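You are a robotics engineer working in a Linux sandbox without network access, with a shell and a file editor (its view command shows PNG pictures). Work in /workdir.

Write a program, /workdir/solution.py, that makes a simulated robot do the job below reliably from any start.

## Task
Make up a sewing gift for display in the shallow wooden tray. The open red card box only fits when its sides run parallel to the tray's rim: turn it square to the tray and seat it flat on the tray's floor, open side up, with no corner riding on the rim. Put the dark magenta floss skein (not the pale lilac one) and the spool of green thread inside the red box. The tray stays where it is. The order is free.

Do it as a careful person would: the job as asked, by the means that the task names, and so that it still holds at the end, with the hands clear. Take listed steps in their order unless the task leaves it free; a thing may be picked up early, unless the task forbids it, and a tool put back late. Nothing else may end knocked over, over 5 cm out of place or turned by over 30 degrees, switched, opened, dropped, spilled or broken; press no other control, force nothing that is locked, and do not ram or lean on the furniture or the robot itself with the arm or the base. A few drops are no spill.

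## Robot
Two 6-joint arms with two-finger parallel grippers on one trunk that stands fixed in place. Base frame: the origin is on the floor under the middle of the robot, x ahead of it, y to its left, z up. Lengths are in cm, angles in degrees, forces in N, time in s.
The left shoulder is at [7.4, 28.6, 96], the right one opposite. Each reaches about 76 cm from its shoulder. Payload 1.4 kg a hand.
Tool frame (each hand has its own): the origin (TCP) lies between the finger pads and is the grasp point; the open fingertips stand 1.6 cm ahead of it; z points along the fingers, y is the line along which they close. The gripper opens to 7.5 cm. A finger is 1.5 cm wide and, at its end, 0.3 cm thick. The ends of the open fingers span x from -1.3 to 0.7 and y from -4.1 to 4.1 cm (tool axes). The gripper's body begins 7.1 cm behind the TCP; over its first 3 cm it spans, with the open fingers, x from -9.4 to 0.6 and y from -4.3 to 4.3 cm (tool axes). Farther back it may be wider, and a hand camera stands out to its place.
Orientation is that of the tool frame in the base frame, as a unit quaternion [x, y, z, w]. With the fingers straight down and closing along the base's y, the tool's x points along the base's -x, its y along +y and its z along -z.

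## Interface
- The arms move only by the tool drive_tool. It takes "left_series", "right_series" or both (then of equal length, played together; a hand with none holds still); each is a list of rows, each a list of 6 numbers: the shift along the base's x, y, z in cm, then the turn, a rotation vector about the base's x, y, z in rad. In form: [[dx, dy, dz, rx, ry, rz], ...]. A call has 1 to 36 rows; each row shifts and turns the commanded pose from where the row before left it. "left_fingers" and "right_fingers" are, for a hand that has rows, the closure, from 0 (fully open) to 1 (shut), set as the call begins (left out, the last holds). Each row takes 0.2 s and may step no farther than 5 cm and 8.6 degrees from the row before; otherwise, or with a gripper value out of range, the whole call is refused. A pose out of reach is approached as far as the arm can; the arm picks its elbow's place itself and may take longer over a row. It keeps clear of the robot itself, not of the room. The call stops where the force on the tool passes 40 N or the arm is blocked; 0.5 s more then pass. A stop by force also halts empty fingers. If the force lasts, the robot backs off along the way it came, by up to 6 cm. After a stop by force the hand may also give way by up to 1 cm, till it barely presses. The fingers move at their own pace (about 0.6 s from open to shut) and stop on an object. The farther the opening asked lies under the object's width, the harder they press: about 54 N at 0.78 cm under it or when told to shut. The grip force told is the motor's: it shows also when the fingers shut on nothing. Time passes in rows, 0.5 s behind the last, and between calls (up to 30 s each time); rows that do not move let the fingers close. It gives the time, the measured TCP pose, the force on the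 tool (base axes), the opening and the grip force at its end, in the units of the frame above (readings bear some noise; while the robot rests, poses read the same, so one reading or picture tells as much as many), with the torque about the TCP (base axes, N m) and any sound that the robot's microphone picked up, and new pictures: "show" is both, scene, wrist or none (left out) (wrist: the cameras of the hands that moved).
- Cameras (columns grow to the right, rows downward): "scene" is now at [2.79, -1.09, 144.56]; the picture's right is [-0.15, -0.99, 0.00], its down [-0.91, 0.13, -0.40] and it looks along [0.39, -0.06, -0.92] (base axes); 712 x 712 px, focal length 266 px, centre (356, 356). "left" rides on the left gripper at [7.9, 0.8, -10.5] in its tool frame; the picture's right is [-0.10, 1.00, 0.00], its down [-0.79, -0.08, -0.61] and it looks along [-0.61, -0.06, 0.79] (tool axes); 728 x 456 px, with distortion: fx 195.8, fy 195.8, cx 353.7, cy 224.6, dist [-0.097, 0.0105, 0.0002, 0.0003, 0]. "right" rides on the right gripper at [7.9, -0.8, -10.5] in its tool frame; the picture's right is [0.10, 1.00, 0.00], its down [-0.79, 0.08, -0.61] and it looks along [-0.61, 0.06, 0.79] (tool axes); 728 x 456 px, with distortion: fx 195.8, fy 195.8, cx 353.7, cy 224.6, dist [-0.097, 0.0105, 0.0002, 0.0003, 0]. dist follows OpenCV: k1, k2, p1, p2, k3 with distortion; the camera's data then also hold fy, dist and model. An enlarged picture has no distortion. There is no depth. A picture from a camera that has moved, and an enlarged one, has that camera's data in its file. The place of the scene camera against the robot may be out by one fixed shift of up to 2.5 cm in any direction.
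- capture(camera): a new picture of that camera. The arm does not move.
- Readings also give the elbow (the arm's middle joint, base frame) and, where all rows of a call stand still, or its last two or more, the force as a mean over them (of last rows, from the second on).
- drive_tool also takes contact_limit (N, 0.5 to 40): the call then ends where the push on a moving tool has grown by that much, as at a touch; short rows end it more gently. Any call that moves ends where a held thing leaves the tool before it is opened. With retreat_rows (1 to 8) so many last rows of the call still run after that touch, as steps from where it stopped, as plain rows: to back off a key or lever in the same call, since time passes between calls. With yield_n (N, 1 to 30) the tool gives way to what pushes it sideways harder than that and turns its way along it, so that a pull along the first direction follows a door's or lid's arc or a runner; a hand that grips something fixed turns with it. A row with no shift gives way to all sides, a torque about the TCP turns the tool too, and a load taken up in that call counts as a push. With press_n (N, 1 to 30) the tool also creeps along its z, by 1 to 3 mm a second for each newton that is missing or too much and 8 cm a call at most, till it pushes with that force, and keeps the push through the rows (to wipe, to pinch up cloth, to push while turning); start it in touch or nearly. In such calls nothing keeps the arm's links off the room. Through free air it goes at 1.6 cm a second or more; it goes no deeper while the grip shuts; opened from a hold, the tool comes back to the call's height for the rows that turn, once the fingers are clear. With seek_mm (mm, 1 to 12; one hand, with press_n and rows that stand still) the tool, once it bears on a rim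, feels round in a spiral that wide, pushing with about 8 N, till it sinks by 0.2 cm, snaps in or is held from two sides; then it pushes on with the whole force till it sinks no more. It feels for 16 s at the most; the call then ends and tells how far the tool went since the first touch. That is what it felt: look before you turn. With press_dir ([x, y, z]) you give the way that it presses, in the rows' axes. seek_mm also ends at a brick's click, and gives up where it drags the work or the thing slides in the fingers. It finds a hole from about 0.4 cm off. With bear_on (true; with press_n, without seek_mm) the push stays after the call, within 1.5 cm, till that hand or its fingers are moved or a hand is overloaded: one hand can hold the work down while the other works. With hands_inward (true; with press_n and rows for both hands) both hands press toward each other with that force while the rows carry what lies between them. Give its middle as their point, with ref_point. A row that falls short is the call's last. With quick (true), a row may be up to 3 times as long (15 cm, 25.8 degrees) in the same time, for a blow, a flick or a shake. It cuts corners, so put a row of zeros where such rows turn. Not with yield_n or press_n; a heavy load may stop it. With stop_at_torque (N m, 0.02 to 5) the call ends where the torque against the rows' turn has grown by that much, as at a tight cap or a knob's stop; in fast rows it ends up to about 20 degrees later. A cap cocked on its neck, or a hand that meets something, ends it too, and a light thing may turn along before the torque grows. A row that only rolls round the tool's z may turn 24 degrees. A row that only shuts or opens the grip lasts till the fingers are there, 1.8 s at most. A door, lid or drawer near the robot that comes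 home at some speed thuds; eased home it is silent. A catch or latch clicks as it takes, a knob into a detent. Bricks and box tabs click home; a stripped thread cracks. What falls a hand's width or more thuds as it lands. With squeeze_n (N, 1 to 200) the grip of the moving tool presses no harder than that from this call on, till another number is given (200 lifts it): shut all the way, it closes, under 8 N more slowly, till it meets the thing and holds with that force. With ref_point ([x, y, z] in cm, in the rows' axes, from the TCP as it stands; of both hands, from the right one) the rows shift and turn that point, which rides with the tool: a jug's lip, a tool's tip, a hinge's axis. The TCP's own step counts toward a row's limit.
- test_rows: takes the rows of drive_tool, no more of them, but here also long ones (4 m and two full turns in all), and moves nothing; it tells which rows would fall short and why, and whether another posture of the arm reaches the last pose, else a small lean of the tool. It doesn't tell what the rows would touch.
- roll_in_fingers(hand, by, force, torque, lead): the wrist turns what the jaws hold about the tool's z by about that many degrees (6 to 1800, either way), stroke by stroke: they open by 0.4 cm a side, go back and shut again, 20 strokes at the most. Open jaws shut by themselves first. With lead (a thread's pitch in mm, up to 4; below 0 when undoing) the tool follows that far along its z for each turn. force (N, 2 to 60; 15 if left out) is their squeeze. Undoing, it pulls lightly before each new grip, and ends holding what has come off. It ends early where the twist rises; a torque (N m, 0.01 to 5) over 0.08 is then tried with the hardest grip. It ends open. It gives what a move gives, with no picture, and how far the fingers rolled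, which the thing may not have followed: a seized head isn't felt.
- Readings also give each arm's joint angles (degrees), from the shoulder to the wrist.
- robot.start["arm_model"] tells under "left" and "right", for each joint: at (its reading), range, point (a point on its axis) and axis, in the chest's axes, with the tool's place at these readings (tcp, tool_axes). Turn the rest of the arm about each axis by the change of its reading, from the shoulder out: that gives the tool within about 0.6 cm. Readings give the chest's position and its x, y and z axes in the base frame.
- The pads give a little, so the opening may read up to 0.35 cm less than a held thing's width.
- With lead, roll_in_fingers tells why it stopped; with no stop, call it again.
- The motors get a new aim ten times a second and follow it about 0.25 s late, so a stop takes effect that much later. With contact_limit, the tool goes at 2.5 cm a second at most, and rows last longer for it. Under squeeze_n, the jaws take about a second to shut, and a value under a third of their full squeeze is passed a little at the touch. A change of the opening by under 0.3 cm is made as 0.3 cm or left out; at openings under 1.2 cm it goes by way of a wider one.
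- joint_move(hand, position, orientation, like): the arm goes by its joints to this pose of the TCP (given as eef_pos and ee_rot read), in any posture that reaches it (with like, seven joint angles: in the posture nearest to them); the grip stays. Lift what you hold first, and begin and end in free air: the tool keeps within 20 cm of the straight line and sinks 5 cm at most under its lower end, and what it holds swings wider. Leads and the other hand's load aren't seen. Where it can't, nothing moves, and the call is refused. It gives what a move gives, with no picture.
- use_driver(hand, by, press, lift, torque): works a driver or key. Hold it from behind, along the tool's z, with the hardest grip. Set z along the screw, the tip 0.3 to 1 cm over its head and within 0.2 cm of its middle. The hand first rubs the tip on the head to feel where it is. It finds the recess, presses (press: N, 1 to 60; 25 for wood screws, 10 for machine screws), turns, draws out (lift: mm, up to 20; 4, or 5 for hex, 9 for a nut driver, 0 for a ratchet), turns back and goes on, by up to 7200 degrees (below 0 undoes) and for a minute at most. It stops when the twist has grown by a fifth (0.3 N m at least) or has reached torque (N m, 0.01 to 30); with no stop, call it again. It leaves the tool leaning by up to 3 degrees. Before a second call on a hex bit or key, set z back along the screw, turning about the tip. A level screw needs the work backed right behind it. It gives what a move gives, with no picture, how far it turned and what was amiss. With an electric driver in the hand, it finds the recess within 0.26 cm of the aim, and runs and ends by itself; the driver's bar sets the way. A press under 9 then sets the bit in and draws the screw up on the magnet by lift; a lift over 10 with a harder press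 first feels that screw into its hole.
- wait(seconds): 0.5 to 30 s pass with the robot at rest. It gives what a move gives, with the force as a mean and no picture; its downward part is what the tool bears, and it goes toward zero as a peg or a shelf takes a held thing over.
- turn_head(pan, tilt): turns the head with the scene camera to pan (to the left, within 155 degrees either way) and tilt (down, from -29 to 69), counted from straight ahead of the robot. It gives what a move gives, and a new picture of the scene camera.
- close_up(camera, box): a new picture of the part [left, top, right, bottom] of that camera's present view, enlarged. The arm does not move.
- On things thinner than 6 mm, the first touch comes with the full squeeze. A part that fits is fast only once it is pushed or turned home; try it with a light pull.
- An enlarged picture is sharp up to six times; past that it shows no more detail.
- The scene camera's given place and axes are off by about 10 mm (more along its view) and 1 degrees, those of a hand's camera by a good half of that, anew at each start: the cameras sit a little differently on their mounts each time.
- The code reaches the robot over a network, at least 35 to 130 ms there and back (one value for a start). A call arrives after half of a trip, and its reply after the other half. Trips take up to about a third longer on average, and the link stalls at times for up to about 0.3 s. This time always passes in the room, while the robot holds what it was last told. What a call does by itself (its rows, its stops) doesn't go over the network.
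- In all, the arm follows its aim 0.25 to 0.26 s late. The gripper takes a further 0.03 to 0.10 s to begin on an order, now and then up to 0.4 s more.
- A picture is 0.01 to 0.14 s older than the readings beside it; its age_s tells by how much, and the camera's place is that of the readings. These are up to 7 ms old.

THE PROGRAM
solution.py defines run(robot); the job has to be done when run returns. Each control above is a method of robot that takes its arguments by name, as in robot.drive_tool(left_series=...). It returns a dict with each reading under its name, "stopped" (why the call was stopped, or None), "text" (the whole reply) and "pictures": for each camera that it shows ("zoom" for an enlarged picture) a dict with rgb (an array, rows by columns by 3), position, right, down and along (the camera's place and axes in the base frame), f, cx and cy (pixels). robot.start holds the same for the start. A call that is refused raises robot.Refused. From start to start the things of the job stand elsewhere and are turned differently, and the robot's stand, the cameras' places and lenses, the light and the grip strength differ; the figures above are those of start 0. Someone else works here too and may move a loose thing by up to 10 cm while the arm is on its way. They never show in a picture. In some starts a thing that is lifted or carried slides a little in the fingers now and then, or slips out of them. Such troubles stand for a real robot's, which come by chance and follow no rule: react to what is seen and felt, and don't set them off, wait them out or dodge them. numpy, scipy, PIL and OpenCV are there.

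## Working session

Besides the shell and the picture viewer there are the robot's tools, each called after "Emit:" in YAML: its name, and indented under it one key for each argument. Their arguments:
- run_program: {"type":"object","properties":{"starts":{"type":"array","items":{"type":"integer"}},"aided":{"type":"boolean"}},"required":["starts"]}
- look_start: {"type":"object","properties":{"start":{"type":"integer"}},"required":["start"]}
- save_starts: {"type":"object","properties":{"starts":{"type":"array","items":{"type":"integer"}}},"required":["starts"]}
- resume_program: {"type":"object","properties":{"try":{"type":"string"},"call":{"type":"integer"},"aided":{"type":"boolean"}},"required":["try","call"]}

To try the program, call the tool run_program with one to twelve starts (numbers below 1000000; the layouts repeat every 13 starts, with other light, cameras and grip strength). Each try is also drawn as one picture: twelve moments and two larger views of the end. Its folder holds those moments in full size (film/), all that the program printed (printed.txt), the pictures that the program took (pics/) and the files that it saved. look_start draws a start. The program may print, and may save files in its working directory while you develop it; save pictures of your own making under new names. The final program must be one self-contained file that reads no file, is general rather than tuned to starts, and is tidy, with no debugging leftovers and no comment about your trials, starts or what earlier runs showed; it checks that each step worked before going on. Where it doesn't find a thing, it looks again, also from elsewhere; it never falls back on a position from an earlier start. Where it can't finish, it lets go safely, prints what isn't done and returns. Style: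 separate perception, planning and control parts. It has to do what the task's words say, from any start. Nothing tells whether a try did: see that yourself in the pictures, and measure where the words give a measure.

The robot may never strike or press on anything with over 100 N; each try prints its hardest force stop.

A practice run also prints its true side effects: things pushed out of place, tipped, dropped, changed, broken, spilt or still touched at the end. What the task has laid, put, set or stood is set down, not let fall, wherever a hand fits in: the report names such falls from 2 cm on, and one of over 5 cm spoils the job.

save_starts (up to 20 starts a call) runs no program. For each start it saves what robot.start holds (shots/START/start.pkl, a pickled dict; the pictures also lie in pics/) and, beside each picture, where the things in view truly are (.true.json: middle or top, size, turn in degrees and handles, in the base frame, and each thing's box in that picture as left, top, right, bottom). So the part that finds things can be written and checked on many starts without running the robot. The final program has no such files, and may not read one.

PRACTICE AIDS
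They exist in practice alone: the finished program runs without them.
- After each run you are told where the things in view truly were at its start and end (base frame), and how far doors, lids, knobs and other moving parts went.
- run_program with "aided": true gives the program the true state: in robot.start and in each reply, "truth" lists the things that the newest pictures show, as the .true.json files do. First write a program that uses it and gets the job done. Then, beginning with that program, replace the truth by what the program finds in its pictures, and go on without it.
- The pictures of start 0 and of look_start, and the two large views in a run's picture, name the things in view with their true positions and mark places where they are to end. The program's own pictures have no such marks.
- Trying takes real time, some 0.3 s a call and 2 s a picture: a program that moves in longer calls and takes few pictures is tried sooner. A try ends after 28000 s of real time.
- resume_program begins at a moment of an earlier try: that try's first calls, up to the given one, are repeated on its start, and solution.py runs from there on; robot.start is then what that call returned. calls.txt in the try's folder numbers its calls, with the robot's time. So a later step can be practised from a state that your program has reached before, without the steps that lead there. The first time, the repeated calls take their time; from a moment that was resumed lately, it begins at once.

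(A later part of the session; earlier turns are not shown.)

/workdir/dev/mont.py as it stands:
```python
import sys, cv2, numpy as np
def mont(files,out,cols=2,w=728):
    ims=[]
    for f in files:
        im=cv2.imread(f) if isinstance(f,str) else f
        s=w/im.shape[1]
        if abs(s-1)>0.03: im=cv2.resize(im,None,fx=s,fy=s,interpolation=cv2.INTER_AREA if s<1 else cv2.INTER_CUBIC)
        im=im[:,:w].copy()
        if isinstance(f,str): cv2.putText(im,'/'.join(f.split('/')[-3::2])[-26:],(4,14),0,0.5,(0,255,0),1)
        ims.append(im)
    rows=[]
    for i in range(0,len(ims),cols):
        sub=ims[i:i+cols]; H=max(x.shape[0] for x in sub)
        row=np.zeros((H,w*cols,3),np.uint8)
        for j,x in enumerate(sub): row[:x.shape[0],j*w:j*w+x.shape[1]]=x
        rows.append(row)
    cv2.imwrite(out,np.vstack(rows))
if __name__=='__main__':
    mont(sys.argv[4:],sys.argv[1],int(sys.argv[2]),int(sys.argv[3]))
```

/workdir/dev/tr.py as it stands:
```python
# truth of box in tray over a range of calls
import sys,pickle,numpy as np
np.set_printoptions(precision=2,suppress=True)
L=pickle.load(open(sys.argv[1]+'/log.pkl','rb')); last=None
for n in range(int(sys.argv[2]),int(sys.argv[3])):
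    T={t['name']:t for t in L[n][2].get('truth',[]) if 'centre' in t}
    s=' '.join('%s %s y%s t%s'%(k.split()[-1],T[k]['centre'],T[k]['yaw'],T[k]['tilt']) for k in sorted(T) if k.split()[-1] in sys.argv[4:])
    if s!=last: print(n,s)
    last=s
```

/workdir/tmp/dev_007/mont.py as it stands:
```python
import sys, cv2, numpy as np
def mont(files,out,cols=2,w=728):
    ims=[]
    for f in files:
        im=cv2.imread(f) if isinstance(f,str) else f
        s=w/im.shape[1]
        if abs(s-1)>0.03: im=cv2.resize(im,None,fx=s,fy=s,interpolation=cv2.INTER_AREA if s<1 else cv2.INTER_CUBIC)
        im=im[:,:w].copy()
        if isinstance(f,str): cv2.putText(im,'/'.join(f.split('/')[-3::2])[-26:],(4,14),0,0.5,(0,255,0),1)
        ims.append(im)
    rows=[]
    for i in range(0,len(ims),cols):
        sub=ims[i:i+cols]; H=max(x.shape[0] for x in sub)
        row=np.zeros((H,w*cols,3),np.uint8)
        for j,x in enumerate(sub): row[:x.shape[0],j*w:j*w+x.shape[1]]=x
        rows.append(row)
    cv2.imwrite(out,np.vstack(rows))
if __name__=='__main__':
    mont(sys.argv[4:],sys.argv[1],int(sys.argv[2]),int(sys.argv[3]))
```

Emit:
run_program:
  starts: [78,79,81,82,83,84,85,86,87,88]
  aided: true

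```text
start 78: the program ran to its end; ended at 276 s after 160 calls; force stops 0; side effects: none; picture: runs/015_start78/film.png
truly, at the start (base frame, cm): red gift box middle [45.9, -28.7, 77.7], turned -78.0 degrees; floss tray top [53.5, -1.0, 76.3], turned -90.0 degrees; magenta floss skein middle [48.7, 22.9, 76.7], turned 6.0 degrees; red gift box top [45.9, -28.7, 76.1], turned -78.0 degrees; thread spool middle [42.7, -16.0, 78.1], turned 58.0 degrees; floss tray middle [53.5, -1.0, 77.1], turned -90.0 degrees; order card middle [39.5, -82.5, 76.0], turned -93.0 degrees
truly, at the end (base frame, cm): red gift box middle [53.3, -1.3, 78.1], turned -90.0 degrees; floss tray top [53.5, -1.0, 76.3], turned -90.0 degrees; magenta floss skein middle [53.8, -1.2, 77.2], turned -2.0 degrees; red gift box top [53.3, -1.3, 76.5], turned -90.0 degrees; thread spool middle [50.4, -4.9, 78.7], turned 57.0 degrees
truly, parts that move: seed bead organiser lid turns from 0 (shut) to 180 (open) degrees: 180 at the start, 180 to 180 on the way, 180 at the end; lint roller drum turns from 0 (shut) to 360 (open) degrees: -0 at the start, -0 to -0 on the way, -0 at the end; cut bead organiser lid turns from 0 (shut) to 180 (open) degrees: 180 at the start, 180 to 180 on the way, 180 at the end; spray bottle trigger turns from 0 (shut) to 20 (open) degrees: -0 at the start, -0 to -0 on the way, -0 at the end; light box power button slides from 0 (shut) to 2 (open) mm: -0 at the start, -0 to -0 on the way, -0 at the end; small hoop thumbscrew turns from 0 (shut) to 1440 (open) degrees: 0 at the start, 0 to 0 on the way, 0 at the end
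inject {'name': np.str_('spool'), 'part': 0.4930021481282573}
Trouble with the spool: the right hand was stopped: the held thing left the tool. Looking again.
Done: the box is seated in the tray, with the skein and the spool in it.

start 79: the program ran to its end; ended at 274 s after 154 calls; force stops 0; side effects: thread spool was let fall 3 cm into its place; picture: runs/015_start79/film.png
truly, at the start (base frame, cm): red gift box middle [44.7, -31.4, 77.7], turned 37.0 degrees; floss tray top [44.7, 11.1, 76.3], turned -110.0 degrees; magenta floss skein middle [45.4, 36.4, 76.7], turned 28.0 degrees; red gift box top [44.7, -31.4, 76.1], turned 37.0 degrees; thread spool middle [47.8, -17.9, 78.1], turned 27.0 degrees; floss tray middle [44.7, 11.1, 77.1], turned -110.0 degrees
truly, at the end (base frame, cm): red gift box middle [44.9, 11.5, 78.1], turned 70.0 degrees; floss tray top [44.7, 11.1, 76.3], turned -110.0 degrees; magenta floss skein middle [44.9, 11.6, 77.2], turned 80.0 degrees; red gift box top [44.9, 11.5, 76.5], turned 70.0 degrees; thread spool middle [46.4, 4.7, 78.7], turned 23.0 degrees; floss tray middle [44.7, 11.1, 77.1], turned -110.0 degrees; order card middle [39.5, -77.5, 76.0], turned -93.0 degrees
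truly, parts that move: seed bead organiser lid turns from 0 (shut) to 180 (open) degrees: 180 at the start, 180 to 180 on the way, 180 at the end; lint roller drum turns from 0 (shut) to 360 (open) degrees: -0 at the start, -0 to -0 on the way, -0 at the end; cut bead organiser lid turns from 0 (shut) to 180 (open) degrees: 180 at the start, 180 to 180 on the way, 180 at the end; small hoop thumbscrew turns from 0 (shut) to 1440 (open) degrees: 0 at the start, 0 to 0 on the way, 0 at the end; light box power button slides from 0 (shut) to 2 (open) mm: -0 at the start, -0 to -0 on the way, -0 at the end
inject {'name': np.str_('spool'), 'part': 0.8027827575463525}
Trouble with the box: the box does not show where it was. Looking again.
Trouble with the spool: the right hand was stopped: the held thing left the tool. Looking again.
Done: the box is seated in the tray, with the skein and the spool in it.

start 81: the program ran to its end; ended at 358 s after 205 calls; force stops 0; side effects: none; picture: runs/015_start81/film.png
truly, at the start (base frame, cm): red gift box middle [48.7, -31.4, 77.7], turned 99.0 degrees; floss tray top [58.5, -1.0, 76.3], turned -90.0 degrees; magenta floss skein middle [57.9, 26.4, 76.7], turned -160.0 degrees; red gift box top [48.7, -31.4, 76.1], turned 99.0 degrees; thread spool middle [50.7, -16.5, 78.1], turned 141.0 degrees; floss tray middle [58.5, -1.0, 77.1], turned -90.0 degrees; order card middle [44.5, -82.5, 76.0], turned -93.0 degrees
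truly, at the end (base frame, cm): red gift box middle [58.7, -0.7, 78.1], turned 90.0 degrees; floss tray top [58.5, -1.0, 76.3], turned -90.0 degrees; magenta floss skein middle [68.2, 27.4, 76.7], turned 174.0 degrees; red gift box top [58.7, -0.7, 76.5], turned 90.0 degrees; thread spool middle [55.2, -4.1, 78.7], turned 140.0 degrees
truly, parts that move: cut bead organiser lid turns from 0 (shut) to 180 (open) degrees: 180 at the start, 180 to 180 on the way, 180 at the end; seed bead organiser lid turns from 0 (shut) to 180 (open) degrees: 180 at the start, 180 to 180 on the way, 180 at the end; light box power button slides from 0 (shut) to 2 (open) mm: -0 at the start, -0 to -0 on the way, -0 at the end; lint roller drum turns from 0 (shut) to 360 (open) degrees: -0 at the start, -0 to -0 on the way, -0 at the end; small hoop thumbscrew turns from 0 (shut) to 1440 (open) degrees: 0 at the start, 0 to 0 on the way, 0 at the end
inject {'name': np.str_('skein'), 'part': 0.5629675414696367}
Trouble with the skein: the skein does not show where it was. Looking again.
Trouble with the skein: the left hand was stopped: stopped in row 1 (left hand): the held thing left the tool; the commanded pose is now the measured one. Looking again.
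Trouble with the skein: the fingers missed the skein. Looking again.
Trouble with the skein: the fingers missed the skein. Looking again.
Trouble with the skein: the fingers missed the skein. Looking again.
Not done: the magenta skein is not in the box.

start 82: the program ran to its end; ended at 282 s after 161 calls; force stops 0; side effects: none; picture: runs/015_start82/film.png
truly, at the start (base frame, cm): red gift box middle [47.6, -22.4, 77.7], turned 40.0 degrees; floss tray top [55.8, 3.6, 76.3], turned 1.0 degrees; magenta floss skein middle [47.7, 29.4, 76.7], turned -112.0 degrees; red gift box top [47.6, -22.4, 76.1], turned 40.0 degrees; thread spool middle [40.7, 6.0, 78.1], turned -21.0 degrees; floss tray middle [55.8, 3.6, 77.1], turned 1.0 degrees; order card middle [44.5, -72.5, 76.0], turned -93.0 degrees
truly, at the end (base frame, cm): red gift box middle [56.4, 3.4, 78.1], turned 179.0 degrees; floss tray top [55.8, 3.6, 76.3], turned 1.0 degrees; magenta floss skein middle [57.3, 4.8, 76.9], turned 106.0 degrees; red gift box top [56.4, 3.4, 76.5], turned 179.0 degrees; thread spool middle [52.6, 3.9, 78.7], turned -23.0 degrees; order card middle [44.5, -72.5, 76.0], turned -93.0 degrees
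truly, parts that move: seed bead organiser lid turns from 0 (shut) to 180 (open) degrees: 180 at the start, 180 to 180 on the way, 180 at the end; cut bead organiser lid turns from 0 (shut) to 180 (open) degrees: 180 at the start, 180 to 180 on the way, 180 at the end; spray bottle trigger turns from 0 (shut) to 20 (open) degrees: -0 at the start, -0 to -0 on the way, -0 at the end
inject {'name': np.str_('skein'), 'part': 0.7617310517557985}
Trouble with the skein: the left hand was stopped: the held thing left the tool. Looking again.
Done: the box is seated in the tray, with the skein and the spool in it.

start 83: the program ran to its end; ended at 295 s after 172 calls; force stops 0; side effects: none; picture: runs/015_start83/film.png
truly, at the start (base frame, cm): red gift box middle [47.0, -30.6, 77.7], turned 23.0 degrees; floss tray top [52.8, 4.2, 76.3], turned -92.0 degrees; magenta floss skein middle [54.0, 36.7, 76.7], turned 58.0 degrees; red gift box top [47.0, -30.6, 76.1], turned 23.0 degrees; thread spool middle [36.3, -17.2, 78.1], turned 79.0 degrees; floss tray middle [52.8, 4.2, 77.1], turned -92.0 degrees
truly, at the end (base frame, cm): red gift box middle [53.1, 4.4, 78.1], turned 87.0 degrees; floss tray top [52.8, 4.2, 76.3], turned -92.0 degrees; magenta floss skein middle [53.7, 3.9, 77.2], turned 94.0 degrees; red gift box top [53.1, 4.4, 76.5], turned 87.0 degrees; thread spool middle [51.0, 8.5, 78.7], turned 77.0 degrees; order card middle [39.5, -77.5, 76.0], turned -93.0 degrees
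truly, parts that move: seed bead organiser lid turns from 0 (shut) to 180 (open) degrees: 180 at the start, 180 to 180 on the way, 180 at the end; lint roller drum turns from 0 (shut) to 360 (open) degrees: -0 at the start, -0 to -0 on the way, -0 at the end; cut bead organiser lid turns from 0 (shut) to 180 (open) degrees: 180 at the start, 180 to 180 on the way, 180 at the end; light box power button slides from 0 (shut) to 2 (open) mm: -0 at the start, -0 to -0 on the way, -0 at the end; small hoop thumbscrew turns from 0 (shut) to 1440 (open) degrees: 0 at the start, 0 to 0 on the way, 0 at the end
inject {'name': np.str_('box'), 'part': 0.6696180834342383}
Trouble with the box: the right hand was stopped: the held thing left the tool. Looking again.
Done: the box is seated in the tray, with the skein and the spool in it.

start 84: the program ran to its end; ended at 301 s after 169 calls; force stops 0; side effects: none; picture: runs/015_start84/film.png
truly, at the start (base frame, cm): red gift box middle [50.6, -24.5, 77.7], turned -74.0 degrees; floss tray top [43.4, 10.5, 76.3], turned -35.0 degrees; magenta floss skein middle [55.5, 37.2, 76.7], turned -4.0 degrees; red gift box top [50.6, -24.5, 76.1], turned -74.0 degrees; thread spool middle [43.3, -5.5, 78.1], turned 4.0 degrees; floss tray middle [43.4, 10.5, 77.1], turned -35.0 degrees; order card middle [39.5, -77.5, 76.0], turned -93.0 degrees; brown gift box lid middle [52.5, -78.0, 79.0], turned -90.0 degrees
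truly, at the end (base frame, cm): red gift box middle [44.0, 10.0, 78.1], turned -35.0 degrees; floss tray top [43.4, 10.5, 76.3], turned -35.0 degrees; magenta floss skein middle [44.9, 10.2, 77.2], turned -27.0 degrees; red gift box top [44.0, 10.0, 76.5], turned -35.0 degrees; thread spool middle [40.0, 10.4, 78.7], turned -2.0 degrees; order card middle [39.5, -77.5, 76.0], turned -93.0 degrees; floss tray middle [43.4, 10.5, 77.1], turned -35.0 degrees
truly, parts that move: seed bead organiser lid turns from 0 (shut) to 180 (open) degrees: 180 at the start, 180 to 180 on the way, 180 at the end; lint roller drum turns from 0 (shut) to 360 (open) degrees: -0 at the start, -0 to -0 on the way, -0 at the end; cut bead organiser lid turns from 0 (shut) to 180 (open) degrees: 180 at the start, 180 to 180 on the way, 180 at the end; spray bottle trigger turns from 0 (shut) to 20 (open) degrees: -0 at the start, -0 to -0 on the way, -0 at the end; small hoop thumbscrew turns from 0 (shut) to 1440 (open) degrees: 0 at the start, 0 to 0 on the way, 0 at the end; light box power button slides from 0 (shut) to 2 (open) mm: -0 at the start, -0 to -0 on the way, -0 at the end
inject {'name': np.str_('skein'), 'part': 0.8553950446851839}
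Trouble with the skein: the left hand was stopped: the held thing left the tool. Looking again.
Done: the box is seated in the tray, with the skein and the spool in it.

start 85: the program ran to its end; ended at 263 s after 163 calls; force stops 0; side effects: none; picture: runs/015_start85/film.png
truly, at the start (base frame, cm): red gift box middle [44.9, -33.3, 77.7], turned -31.0 degrees; floss tray top [53.5, -1.0, 76.3], turned -90.0 degrees; magenta floss skein middle [49.7, 28.7, 76.7], turned 170.0 degrees; red gift box top [44.9, -33.3, 76.1], turned -31.0 degrees; thread spool middle [37.4, -7.2, 78.1], turned -128.0 degrees; floss tray middle [53.5, -1.0, 77.1], turned -90.0 degrees
truly, at the end (base frame, cm): red gift box middle [53.7, -0.6, 78.1], turned -89.0 degrees; floss tray top [53.5, -1.0, 76.3], turned -90.0 degrees; magenta floss skein middle [53.7, -0.6, 77.2], turned 174.0 degrees; red gift box top [53.7, -0.6, 76.5], turned -89.0 degrees; thread spool middle [50.9, -4.5, 78.7], turned -127.0 degrees
truly, parts that move: seed bead organiser lid turns from 0 (shut) to 180 (open) degrees: 180 at the start, 180 to 180 on the way, 180 at the end; lint roller drum turns from 0 (shut) to 360 (open) degrees: -0 at the start, -0 to -0 on the way, -0 at the end; cut bead organiser lid turns from 0 (shut) to 180 (open) degrees: 180 at the start, 180 to 180 on the way, 180 at the end; spray bottle trigger turns from 0 (shut) to 20 (open) degrees: -0 at the start, -0 to -0 on the way, -0 at the end; light box power button slides from 0 (shut) to 2 (open) mm: -0 at the start, -0 to -0 on the way, -0 at the end
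inject {'name': np.str_('box'), 'part': 0.7261851699004773}
Trouble with the box: the right hand was stopped: the held thing left the tool. Looking again.
Done: the box is seated in the tray, with the skein and the spool in it.

start 86: the program ran to its end; ended at 292 s after 168 calls; force stops 0; side effects: magenta floss skein was let fall 3 cm into its place; picture: runs/015_start86/film.png
truly, at the start (base frame, cm): red gift box middle [45.9, -26.8, 77.7], turned -34.0 degrees; floss tray top [53.5, -1.0, 76.3], turned -90.0 degrees; magenta floss skein middle [49.4, 31.6, 76.7], turned -32.0 degrees; red gift box top [45.9, -26.8, 76.1], turned -34.0 degrees; thread spool middle [42.0, 3.2, 78.1], turned -137.0 degrees; floss tray middle [53.5, -1.0, 77.1], turned -90.0 degrees
truly, at the end (base frame, cm): red gift box middle [53.6, -0.7, 78.1], turned -90.0 degrees; floss tray top [53.5, -1.0, 76.3], turned -90.0 degrees; magenta floss skein middle [53.8, 7.7, 79.5], turned -98.0 degrees; red gift box top [53.6, -0.7, 76.5], turned -90.0 degrees; thread spool middle [50.6, -4.9, 78.7], turned -138.0 degrees
truly, parts that move: seed bead organiser lid turns from 0 (shut) to 180 (open) degrees: 180 at the start, 180 to 180 on the way, 180 at the end; lint roller drum turns from 0 (shut) to 360 (open) degrees: -0 at the start, -0 to -0 on the way, -0 at the end; cut bead organiser lid turns from 0 (shut) to 180 (open) degrees: 180 at the start, 180 to 180 on the way, 180 at the end; spray bottle trigger turns from 0 (shut) to 20 (open) degrees: -0 at the start, -0 to -0 on the way, -0 at the end; light box power button slides from 0 (shut) to 2 (open) mm: -0 at the start, -0 to -0 on the way, -0 at the end
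inject {'name': np.str_('skein'), 'part': 0.7168357033534722}
Trouble with the skein: the left hand was stopped: the held thing left the tool. Looking again.
Trouble with the skein: the left hand's camera does not show the box. Looking again.
Trouble with the skein: the left hand's camera does not show the box. Looking again.
Trouble with the skein: the box is no longer where it was. Looking again.
Trouble with the skein: the fingers missed the skein. Looking again.
Not done: the magenta skein is not in the box.

start 87: the program ran to its end; ended at 382 s after 218 calls; force stops 0; side effects: magenta floss skein was let fall 4 cm into its place; picture: runs/015_start87/film.png
truly, at the start (base frame, cm): red gift box middle [53.5, -33.2, 77.7], turned -159.0 degrees; floss tray top [51.5, 3.3, 76.3], turned -150.0 degrees; magenta floss skein middle [65.7, 29.7, 76.7], turned 69.0 degrees; red gift box top [53.5, -33.2, 76.1], turned -159.0 degrees; thread spool middle [54.7, -14.0, 78.1], turned 36.0 degrees; floss tray middle [51.5, 3.3, 77.1], turned -150.0 degrees
truly, at the end (base frame, cm): red gift box middle [52.1, 3.3, 78.1], turned -150.0 degrees; magenta floss skein middle [56.7, 13.5, 78.2], turned -28.0 degrees; red gift box top [52.1, 3.3, 76.5], turned -150.0 degrees; thread spool middle [47.5, 3.8, 78.7], turned 36.0 degrees
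truly, parts that move: cut bead organiser lid turns from 0 (shut) to 180 (open) degrees: 180 at the start, 180 to 180 on the way, 180 at the end; seed bead organiser lid turns from 0 (shut) to 180 (open) degrees: 180 at the start, 180 to 180 on the way, 180 at the end; light box power button slides from 0 (shut) to 2 (open) mm: -0 at the start, -0 to -0 on the way, -0 at the end; small hoop thumbscrew turns from 0 (shut) to 1440 (open) degrees: 0 at the start, 0 to 0 on the way, 0 at the end; lint roller drum turns from 0 (shut) to 360 (open) degrees: -0 at the start, -0 to -0 on the way, -0 at the end
inject {'name': np.str_('skein'), 'part': 0.6100396280886674}
Trouble with the box: the box does not show where it was. Looking again.
Trouble with the skein: the left hand was stopped: the held thing left the tool. Looking again.
Trouble with the skein: the skein is no longer where it was. Looking again.
Trouble with the skein: the skein is no longer where it was. Looking again.
Trouble with the skein: the left hand does not get where it should. Looking again.
Trouble with the skein: the left hand does not get where it should. Looking again.
Not done: the magenta skein is not in the box.

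start 88: the program ran to its end; ended at 297 s after 175 calls; force stops 0; side effects: none; picture: runs/015_start88/film.png
truly, at the start (base frame, cm): red gift box middle [49.3, -22.2, 77.7], turned -113.0 degrees; floss tray top [53.5, 4.0, 76.3], turned -90.0 degrees; magenta floss skein middle [46.3, 27.4, 76.7], turned -136.0 degrees; red gift box top [49.3, -22.2, 76.1], turned -113.0 degrees; thread spool middle [36.9, -17.5, 78.1], turned -124.0 degrees; floss tray middle [53.5, 4.0, 77.1], turned -90.0 degrees
truly, at the end (base frame, cm): red gift box middle [53.9, 4.4, 78.1], turned -90.0 degrees; floss tray top [53.5, 4.0, 76.3], turned -90.0 degrees; magenta floss skein middle [54.2, 4.4, 77.2], turned 175.0 degrees; red gift box top [53.9, 4.4, 76.5], turned -90.0 degrees; thread spool middle [50.8, 0.7, 78.7], turned -129.0 degrees; order card middle [39.5, -77.5, 76.0], turned -93.0 degrees
truly, parts that move: seed bead organiser lid turns from 0 (shut) to 180 (open) degrees: 180 at the start, 180 to 180 on the way, 180 at the end; lint roller drum turns from 0 (shut) to 360 (open) degrees: -0 at the start, -0 to -0 on the way, -0 at the end; cut bead organiser lid turns from 0 (shut) to 180 (open) degrees: 180 at the start, 180 to 180 on the way, 180 at the end; light box power button slides from 0 (shut) to 2 (open) mm: -0 at the start, -0 to -0 on the way, -0 at the end; small hoop thumbscrew turns from 0 (shut) to 1440 (open) degrees: 0 at the start, 0 to 0 on the way, 0 at the end
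inject {'name': np.str_('skein'), 'part': 0.4597200067196085}
Trouble with the skein: the left hand was stopped: the held thing left the tool. Looking again.
Trouble with the spool: the spool does not show where it was. Looking again.
Done: the box is seated in the tray, with the skein and the spool in it.
```

```bash
cd /workdir; grep -v "^      #.* capture\|close_up" runs/015_start81/trace.txt | awk '/plan skein/{f=1} f' | head -110 | cut -c1-210
```

```text
plan skein left 1.1 [   0.67   -0.      1.25 -173.87    0.     46.59]
      #74 t122 l d[ 18.88 -37.13  -0.6 ] r[ 2.8  4.3 10.9] -> [49.11  6.14 97.74] F[-6.   3.6 -2.4] w7.50 
errors left [-0.74  1.81 -1.4 ] [1.59 0.23 0.41] cam [-0.01  0.08 -1.16]
plan skein left 2.2 [  0.67   0.22   1.24 164.5   -3.86 -44.08]
      #77 t127 l d[  8.1   20.57 -12.02] r[11.  -4.7  6.2] -> [57.3  26.72 85.82] F[ 0.1 -0.6  1.8] w3.80 
      #79 t130 l d[-0.51 -0.14 -4.1 ] r[-0.1  0.   0.4] -> [56.88 26.46 81.74] F[0.  0.7 1. ] w3.80 
      #81 t134 l d[0.   0.   6.74] r[-0. -0. -0.] -> [56.99 26.47 88.19] F[-0.1  0.5 -2.6] w3.80 
      #82 t137 l d[-26.99  16.53   9.81] r[-12.    1.1 -17.6] -> [29.83 42.97 98.37] F[-0.3 -2.6 -1.9] w7.50 
Trouble with the skein: the skein does not show where it was. Looking again.
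scene 75.08 tray[57.67  0.76 75.08  0.    0.   90.16] box[57.72  1.11 75.66  0.17 -0.02 89.86] skein[ 67.    28.76  75.08   0.     0.   154.24] spool[ 49.92 -14.81  75.07  -0.24  -0.45   0.  ] ['skein', 'spool'
plan skein left 4.0 [  0.77   0.21   1.17 162.52  -4.48 -51.24]
      #86 t144 l d[ 19.94 -38.81   0.94] r[ 3.8  3.3 11.7] -> [49.9   4.43 99.41] F[-4.6  3.2 -2.4] w7.50 
errors left [-0.73  1.83 -1.54] [1.7  0.16 0.48] cam [-0.01  0.08 -1.16]
plan skein left 4.1 [  0.77   0.21   1.17 162.52  -4.48 -51.24]
      #89 t149 l d[ 17.04  22.65 -13.62] r[ 7.8 -8.5  3.7] -> [67.12 27.03 86.13] F[-11.7   0.2  -1.2] w3.80 
      #91 t153 l d[-0.77 -0.1  -4.34] r[0.  0.1 0.3] -> [66.25 26.89 81.68] F[ 4.4  0.1 -1.3] w3.80 
      #93 t155 l d[ 0.13 -0.26 -1.89] r[-0.3 -0.2  0.1] -> [66.45 26.62 80.13] F[-0.9  0.9  1.8] w3.80 
      #94 t157 l d[-0.07  0.01 -0.34] r[ 0.  -0.2  0.2] -> [66.36 26.66 79.53] F[ 9.2 -0.9 -1.8] w3.80 
      #95 t159 l d[ 0.02 -0.03  0.26] r[-0.   0.3 -0.2] -> [66.38 26.54 79.81] F[-5.   0.6  0. ] w3.80 
      #97 t161 l d[-0.08  0.08 -1.32] r[0.1 0.  0.1] -> [66.47 26.8  78.85] F[ 0.6 -0.8  1.6] w3.80 
      #98 t162 l d[-0.17 -0.18 -0.5 ] r[-0.2  0.2 -0.1] -> [66.35 26.48 78.27] F[2.  0.1 3. ] w3.79 
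      #99 t164 l d[-0.05  0.14 -0.5 ] r[ 0.1  0.1 -0. ] -> [66.35 26.68 78.23] F[-2.9  0.8  3.2] w3.80 
   relax [-0.1   0.21  1.18 -1.04 -0.12  0.17] touch_down
      #100 t166 l d[0.21 0.08 0.55] r[-0.  -0.3  0.2] -> [66.36 26.81 78.27] F[-3.3  0.   1.9] w3.80 
      #101 t168 l d[0. 0. 0.] r[0. 0. 0.] -> [66.73 26.99 78.89] F[-1.5  0.7  2.1] w0.00 stopped in row 1 (left hand): the held thing left the tool; the commanded pose is now the measured one
   still holds False
      #102 t170 l d[0. 0. 0.] r[0. 0. 0.] -> [66.73 26.97 78.96] F[ 0.  -0.5 -0.3] w2.60 
      #103 t173 l d[-0.    0.    9.66] r[0. 0. 0.] -> [66.8  26.98 88.21] F[-3.7  0.2 -2.3] w2.60 
      #104 t177 l d[-36.8   16.02   9.79] r[ -9.4   6.4 -16.9] -> [29.86 42.99 98.38] F[ 0.5 -0.9 -2.7] w7.50 
Trouble with the skein: the left hand was stopped: stopped in row 1 (left hand): the held thing left the tool; the commanded pose is now the measured one. Looking again.
scene 75.08 tray[57.72  0.78 75.08  0.    0.   90.17] box[ 57.76   1.12  75.62   0.01   0.15 -90.14] skein[ 66.76  28.49  75.08   0.     0.   142.79] spool[ 49.93 -14.79  75.07  -0.27  -0.42   0.  ] ['skein', '
plan skein left 3.9 [  0.67   0.43   1.18 155.05  -7.33 -41.55]
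      #108 t184 l d[ 19.94 -38.85   1.03] r[ 4.3  2.9 11.8] -> [49.89  4.34 99.53] F[-6.2  4.3 -4. ] w7.50 
errors left [-0.68  1.85 -1.58] [1.69 0.14 0.46] cam [-0.01  0.08 -1.16]
plan skein left 3.9 [  0.67   0.43   1.18 155.05  -7.33 -41.55]
      #111 t189 l d[ 16.77  22.36 -13.69] r[ 17.8 -10.   -7.4] -> [66.73 26.63 86.  ] F[-7.8  0.4  0.6] w3.80 
      #113 t192 l d[-0.55 -0.02 -4.16] r[ 0.2 -0.2  0.3] -> [66.21 26.57 81.85] F[ 1.7 -0.1  1.8] w3.80 
      #115 t194 l d[-0.1  -0.25 -2.01] r[-0.3  0.   0.1] -> [66.21 26.38 80.08] F[0.6 0.2 2.4] w3.80 
      #116 t196 l d[-0.1  -0.06 -0.24] r[-0.3  0.1  0.2] -> [65.98 26.22 79.5 ] F[-4.8  1.5  1.2] w3.80 
      #117 t197 l d[0.13 0.1  0.34] r[ 0.2 -0.5 -0. ] -> [66.14 26.51 79.59] F[ 0.3 -0.2 -1.3] w3.80 
      #119 t200 l d[ 0.07 -0.09 -1.05] r[-0.1 -0.2 -0. ] -> [66.41 26.23 79.22] F[-1.5  0.9  1.5] w3.80 
      #120 t201 l d[-0.2   0.19 -0.5 ] r[0.  0.6 0.1] -> [66.23 26.51 78.65] F[-5.5  0.2  2.3] w3.80 
      #121 t203 l d[-0.02 -0.09 -0.5 ] r[-0.   0.3 -0.1] -> [66.29 26.28 78.62] F[-8.6  1.   3.7] w3.80 
   relax [ 0.21  0.97  0.24 -0.28 -0.07  0.02] touch_down
      #122 t205 l d[ 0.22 -0.18  0.81] r[-0.  -0.7 -0.1] -> [66.56 26.12 78.96] F[0.2 0.2 0.3] w3.80 
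      #123 t208 l d[0. 0. 0.] r[0. 0. 0.] -> [66.52 26.08 78.94] F[-5.5  0.1  0.1] w0.00 
   still holds False
      #124 t211 l d[0. 0. 0.] r[0. 0. 0.] -> [66.54 26.17 78.97] F[-1.1  0.2 -0.1] w2.60 
      #125 t214 l d[0.   0.   9.69] r[-0. -0. -0.] -> [66.62 26.05 88.47] F[-0.8  1.4 -2.4] w2.60 
      #126 t218 l d[-36.62  16.95   9.53] r[-19.8   9.1  -5.5] -> [29.78 43.19 98.41] F[-0.1 -0.4 -2.3] w7.50 
Trouble with the skein: the fingers missed the skein. Looking again.
scene 75.08 tray[ 57.66   0.76  75.08   0.     0.   -89.83] box[ 57.7    1.11  75.67  -0.04   0.18 -90.13] skein[ 66.77  28.51  75.08   0.     0.   142.7 ] spool[ 49.93 -14.81  75.07  -0.22  -0.45   0.  ] ['ske
plan skein left 3.9 [  0.67   0.43   1.18 155.05  -7.33 -41.55]
      #130 t225 l d[ 19.92 -39.08   1.09] r[ 4.1  2.8 11.7] -> [49.86  4.33 99.55] F[-6.1  3.6 -3. ] w7.50 
errors left [-0.73  1.85 -1.52] [1.7  0.21 0.47] cam [-0.01  0.08 -1.16]
plan skein left 3.9 [  0.67   0.43   1.18 155.05  -7.33 -41.55]
      #133 t230 l d[ 16.85  22.39 -13.78] r[ 17.7 -10.2  -7.4] -> [66.71 26.58 85.98] F[-7.6  0.2 -0.3] w3.80 
      #135 t233 l d[-0.49  0.03 -4.21] r[ 0.3 -0.4  0.3] -> [66.47 26.44 82.08] F[ 0.6 -0.8  1. ] w3.80 
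      #136 t235 l d[-0.25  0.17 -0.31] r[-0.1  0.3  0.2] -> [66.13 26.7  81.33] F[ 8.7 -1.5 -0.5] w3.80 
      #137 t237 l d[ 0.09 -0.09  0.44] r[ 0.2 -0.1  0.1] -> [66.36 26.54 82.04] F[ 1.2 -0.7 -0.4] w3.80 
      #139 t239 l d[-0.16 -0.28 -2.27] r[-0.4  0.2 -0.2] -> [66.16 26.27 79.88] F[ 0.  -0.2  2. ] w3.80 
      #141 t241 l d[-0.07 -0.06 -1.41] r[ 0.3 -0.2  0.1] -> [66.15 26.26 78.64] F[-1.1  0.4  2.9] w3.79 
      #142 t243 l d[-0.06 -0.05 -0.5 ] r[-0.   0.2 -0.4] -> [66.15 26.23 78.61] F[-0.4  0.6  4.5] w3.79 
   relax [ 0.01  0.38  0.69 -0.91 -0.41  0.43] touch_down
      #143 t245 l d[0.09 0.05 0.48] r[ 0.  -0.1  0.4] -> [66.16 26.28 78.63] F[-6.6  0.6  2.3] w3.79 
      #144 t248 l d[0. 0. 0.] r[0. 0. 0.] -> [66.25 26.41 78.47] F[-4.3 -0.3  1.6] w0.00 
   still holds False
      #145 t250 l d[0. 0. 0.] r[0. 0. 0.] -> [66.34 26.48 78.52] F[ 3.3  0.  -0.1] w2.60 
      #146 t254 l d[ 0.    0.   10.08] r[-0. -0. -0.] -> [66.31 26.26 88.25] F[-1.2  1.  -1.7] w2.60 
      #147 t258 l d[-36.31  16.74   9.75] r[-20.2   8.5  -5.8] -> [29.87 43.11 98.33] F[ 1.7 -0.2 -1.3] w7.50 
Trouble with the skein: the fingers missed the skein. Looking again.
scene 75.08 tray[ 57.67   0.76  75.08   0.     0.   -89.84] box[ 57.71   1.11  75.67  -0.01   0.18 -90.13] skein[ 66.96  28.79  75.08   0.     0.   139.54] spool[ 49.92 -14.81  75.07  -0.24  -0.45   0.  ] ['ske
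plan skein left 3.9 [  0.67   0.43   1.18 155.05  -7.33 -41.55]
      #151 t264 l d[ 19.87 -38.99   1.11] r[ 3.9  3.  11.5] -> [49.86  4.29 99.57] F[-5.7  3.8 -2.8] w7.50 
errors left [-0.75  1.83 -1.51] [1.66 0.19 0.48] cam [-0.01  0.08 -1.16]
plan skein left 4.0 [  0.67   0.43   1.18 155.05  -7.33 -41.55]
      #154 t270 l d[ 17.06  22.77 -13.8 ] r[ 17.8 -10.4 -10.8] -> [66.85 26.96 85.98] F[-7.9  0.5  0.3] w3.80 
      #156 t273 l d[-0.44 -0.   -4.21] r[-0.3 -0.3  0.6] -> [66.59 26.83 81.71] F[-1.6 -0.1  1.7] w3.80 
      #157 t275 l d[-0.18  0.13  0.06] r[-0.2 -0.2  0.4] -> [66.4  26.99 81.55] F[ 9.5 -1.1 -2.4] w3.80 
      #158 t276 l d[ 0.01 -0.03  0.22] r[ 0.1  0.  -0.3] -> [66.41 26.87 81.82] F[ 0.4  0.2 -0.9] w3.80 
      #160 t279 l d[ 0.02 -0.09 -2.05] r[ 0.1 -0.1  0. ] -> [66.49 26.86 80.12] F[-0.5 -0.2  1.7] w3.80 
      #161 t280 l d[-0.06 -0.08 -0.35] r[ 0.1  0.3 -0. ] -> [66.74 26.77 79.88] F[2.  0.5 1.1] w3.80 
      #162 t282 l d[-0.31  0.01 -0.11] r[-0.1  0.7  0. ] -> [66.34 26.87 79.56] F[ 4.  -0.4 -0.7] w3.80 
      #164 t284 l d[ 0.03 -0.15 -1.09] r[ 0.1 -0.2 -0.1] -> [65.96 26.77 78.6 ] F[-6.9  1.4  2.8] w3.80 
      #165 t286 l d[ 0.41 -0.05 -0.5 ] r[-0.4 -1.3 -0.1] -> [66.02 26.94 78.56] F[-1.7 -0.5  6.1] w3.82 
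   relax [-0.15  0.57  1.41 -4.45 -0.14 -0.02] touch_down
      #166 t287 l d[-0.58  0.2   0.45] r[0.3 1.8 0.2] -> [65.98 26.99 78.61] F[-7.9  1.3  0.9] w3.80 
      #167 t290 l d[0. 0. 0.] r[0. 0. 0.] -> [65.99 26.99 78.51] F[-0.3 -0.9  1.7] w0.04 
   still holds False
      #168 t292 l d[0. 0. 0.] r[0. 0. 0.] -> [65.98 27.02 78.48] F[ 0.1 -0.1  1.4] w2.64 
      #169 t296 l d[ 0.   -0.   10.11] r[-0. -0. -0.] -> [66.09 26.96 88.29] F[ 1.4 -1.1 -0.4] w2.64 
      #170 t300 l d[-36.09  16.04   9.71] r[-19.8   7.6  -2.3] -> [29.83 43.03 98.28] F[ 0.5 -0.8 -1.4] w7.46 
Trouble with the skein: the fingers missed the skein. Looking again.
scene 75.08 tray[ 57.72   0.78  75.08   0.     0.   -89.83] box[ 57.76   1.12  75.62   0.01   0.15 -90.14] skein[ 67.57  29.41  75.08   0.     0.   128.86] spool[ 49.93 -14.79  75.07  -0.27  -0.43   0.  ] ['ske
plan spool right 0.8 [ -0.67   0.     2.45   0.   150.     0.  ]
      #174 t306 r d[19.81 37.45  0.61] r[ -4.1   3.3 -10.3] -> [49.69 -5.72 99.56] F[-4.4 -3.2 -3.5] w7.46 
errors right [-0.7   1.78 -1.15] [-1.13 -0.08 -0.38] cam [ 0.31 -0.68 -0.67]
plan spool right 0.8 [ -0.67   0.     2.45   0.   150.     0.  ]
      #177 t311 r d[  0.26 -10.84 -12.88] r[  0.6  -0.7 -30.8] -> [ 50.09 -16.58  87.51] F[4.6 1.9 0.2] w5.98 
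      #179 t315 r d[-0.06 -0.01 -4.9 ] r[ 0.3  0.8 -0.1] -> [ 50.03 -16.6   82.62] F[-0.8 -0.1  1.5] w5.98 
      #181 t318 r d[ 0.08  0.12 -3.99] r[-0.2  0.   0. ] -> [ 50.11 -16.44  78.6 ] F[0.3 0.1 2.4] w5.98 
      #183 t320 r d[ 0.72  0.3  -0.35] r[ 0.  0. -0.] -> [ 50.82 -16.14  78.21] F[-4.4 -2.   1.7] w5.98 
      #184 t323 r d[0. 0. 0.] r[0. 0. 0.] -> [ 50.81 -16.13  78.21] F[-4.9 -2.1  0.3] w2.51 
      #185 t327 r d[0.   0.   5.88] r[ 0. -0.  0.] -> [ 50.85 -16.16  83.84] F[-0.5 -1.  -2.6] w2.51 
   held spool [   0.6     0.      2.41    0.02 -149.96    0.04] at [ 50.84 -14.4   80.3   -0.43  -0.19  -0.28]
      #187 t330 r d[ 4.17 11.75  0.23] r[0.6 0.1 0.2] -> [55.07 -4.42 84.33] F[-6.1 -4.4 -1.3] w2.51 
   held spool [   0.61   -0.02    2.42    0.02 -149.96    0.04] at [55.18 -2.96 80.5   0.87  0.58  0.37]
      #189 t332 r d[-0.2   0.37 -0.55] r[-0.8 -0.5 -0.5] -> [54.97 -4.02 84.02] F[1.2 1.  1.8] w2.51 
      #190 t333 r d[-0.1  -0.03 -0.24] r[-0.1  0.2  0. ] -> [54.71 -4.08 83.42] F[0.8 0.9 1.3] w2.51 
      #191 t335 r d[0.16 0.03 0.36] r[ 0.  -0.   0.1] -> [55.05 -4.08 83.9 ] F[-6.2 -3.4  0. ] w2.51 
```

View /workdir/runs/015_start81/film.png

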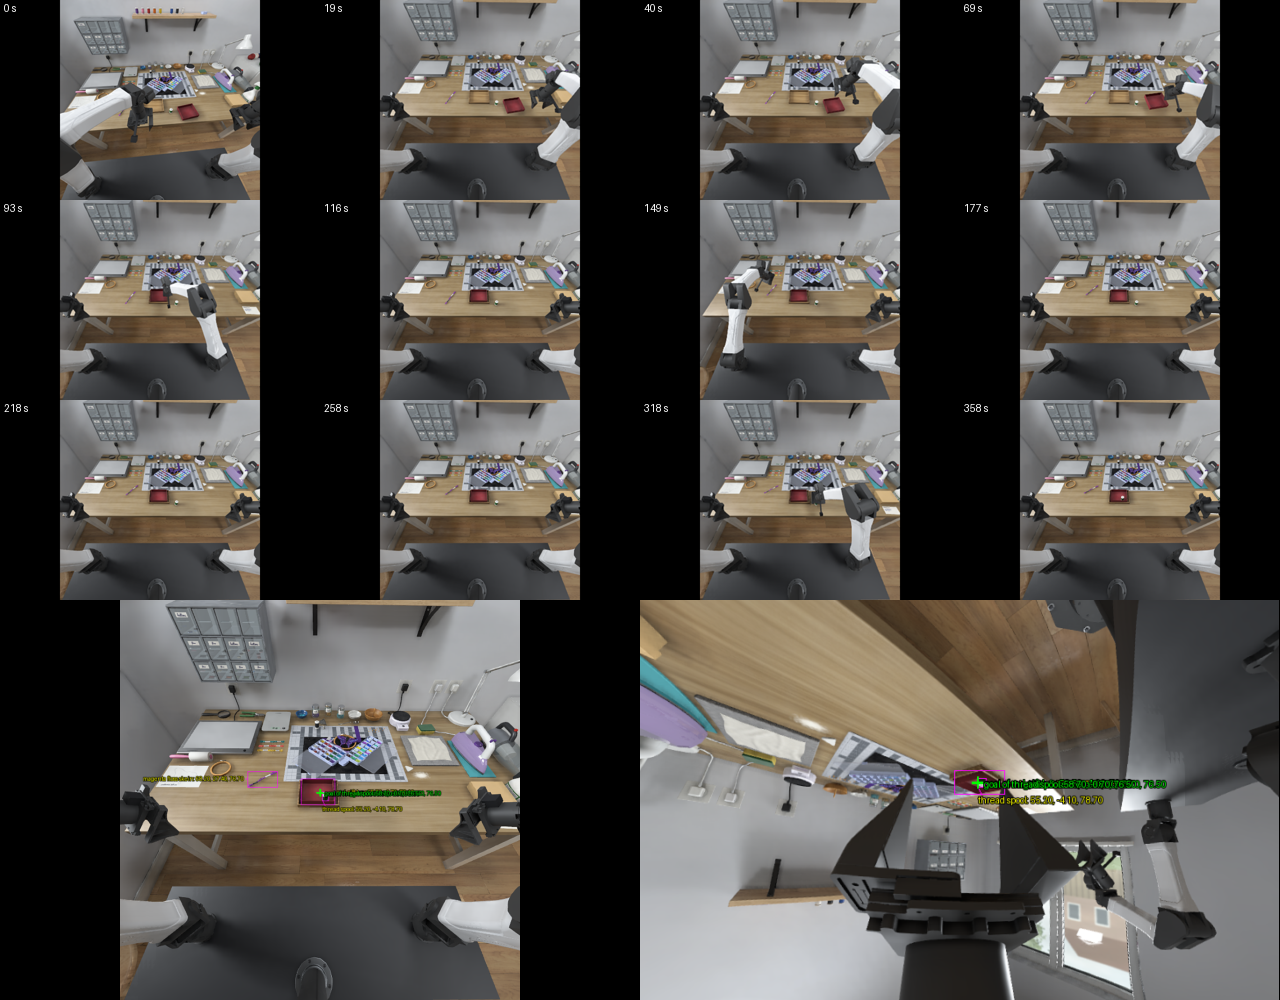

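```bash
cd /workdir; cat dev/show.py; python3 dev/show.py runs/015_start81 2 728 90 92 96 118 140 163; python3 dev/tr.py runs/015_start81 85 170 skein | cut -c1-200 | head -50
```

```text
import sys,pickle,cv2,numpy as np; sys.path.insert(0,'/workdir/dev')
from mont import mont
L=pickle.load(open(sys.argv[1]+'/log.pkl','rb')); ims=[]
cols=int(sys.argv[2]); w=int(sys.argv[3])
for n in sys.argv[4:]:
    n,*crop=n.split(':')
    for k,p in L[int(n)][2]['pictures'].items():
        im=cv2.imdecode(p['rgb'],1)[:,:,::-1].copy()
        if crop: a,b,c,d=map(int,crop[0].split(',')); im=im[b:d,a:c].copy()
        im=cv2.resize(im,None,fx=w/im.shape[1],fy=w/im.shape[1],interpolation=cv2.INTER_CUBIC)
        cv2.putText(im,n,(4,16),0,0.6,(0,255,0),1); ims.append(im)
mont(ims,'/workdir/tmp/a.png',cols,w)
85 skein [67.6, 26.7, 76.7] y-161.0 t1
89 skein [94.0, 27.0, 76.3] y-90.0 t0 skein [67.6, 26.7, 76.7] y-161.0 t1 skein [98.0, 27.0, 76.3] y-90.0 t0 skein [90.0, 27.0, 76.3] y-90.0 t0
98 skein [94.0, 27.0, 76.3] y-90.0 t0 skein [67.6, 26.7, 76.7] y-163.0 t3 skein [98.0, 27.0, 76.3] y-90.0 t0 skein [90.0, 27.0, 76.3] y-90.0 t0
99 skein [94.0, 27.0, 76.3] y-90.0 t0 skein [67.6, 26.7, 76.7] y-163.0 t1 skein [98.0, 27.0, 76.3] y-90.0 t0 skein [90.0, 27.0, 76.3] y-90.0 t0
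101 skein [94.0, 27.0, 76.3] y-90.0 t0 skein [67.4, 26.4, 76.7] y-173.0 t1 skein [98.0, 27.0, 76.3] y-90.0 t0 skein [90.0, 27.0, 76.3] y-90.0 t0
104 skein [67.4, 26.4, 76.7] y-173.0 t1
111 skein [94.0, 27.0, 76.3] y-90.0 t0 skein [67.4, 26.4, 76.7] y-173.0 t1 skein [98.0, 27.0, 76.3] y-90.0 t0 skein [90.0, 27.0, 76.3] y-90.0 t0
126 skein [67.4, 26.4, 76.7] y-173.0 t1
133 skein [94.0, 27.0, 76.3] y-90.0 t0 skein [67.4, 26.4, 76.7] y-173.0 t1 skein [98.0, 27.0, 76.3] y-90.0 t0 skein [90.0, 27.0, 76.3] y-90.0 t0
144 skein [94.0, 27.0, 76.3] y-90.0 t0 skein [67.6, 26.7, 76.7] y-176.0 t1 skein [98.0, 27.0, 76.3] y-90.0 t0 skein [90.0, 27.0, 76.3] y-90.0 t0
147 skein [67.6, 26.7, 76.7] y-176.0 t1
154 skein [94.0, 27.0, 76.3] y-90.0 t0 skein [67.6, 26.7, 76.7] y-176.0 t1 skein [98.0, 27.0, 76.3] y-90.0 t0 skein [90.0, 27.0, 76.3] y-90.0 t0
164 skein [94.0, 27.0, 76.3] y-90.0 t0 skein [67.6, 26.8, 76.7] y-179.0 t1 skein [98.0, 27.0, 76.3] y-90.0 t0 skein [90.0, 27.0, 76.3] y-90.0 t0
167 skein [94.0, 27.0, 76.3] y-90.0 t0 skein [68.2, 27.4, 76.7] y174.0 t1 skein [98.0, 27.0, 76.3] y-90.0 t0 skein [90.0, 27.0, 76.3] y-90.0 t0
```

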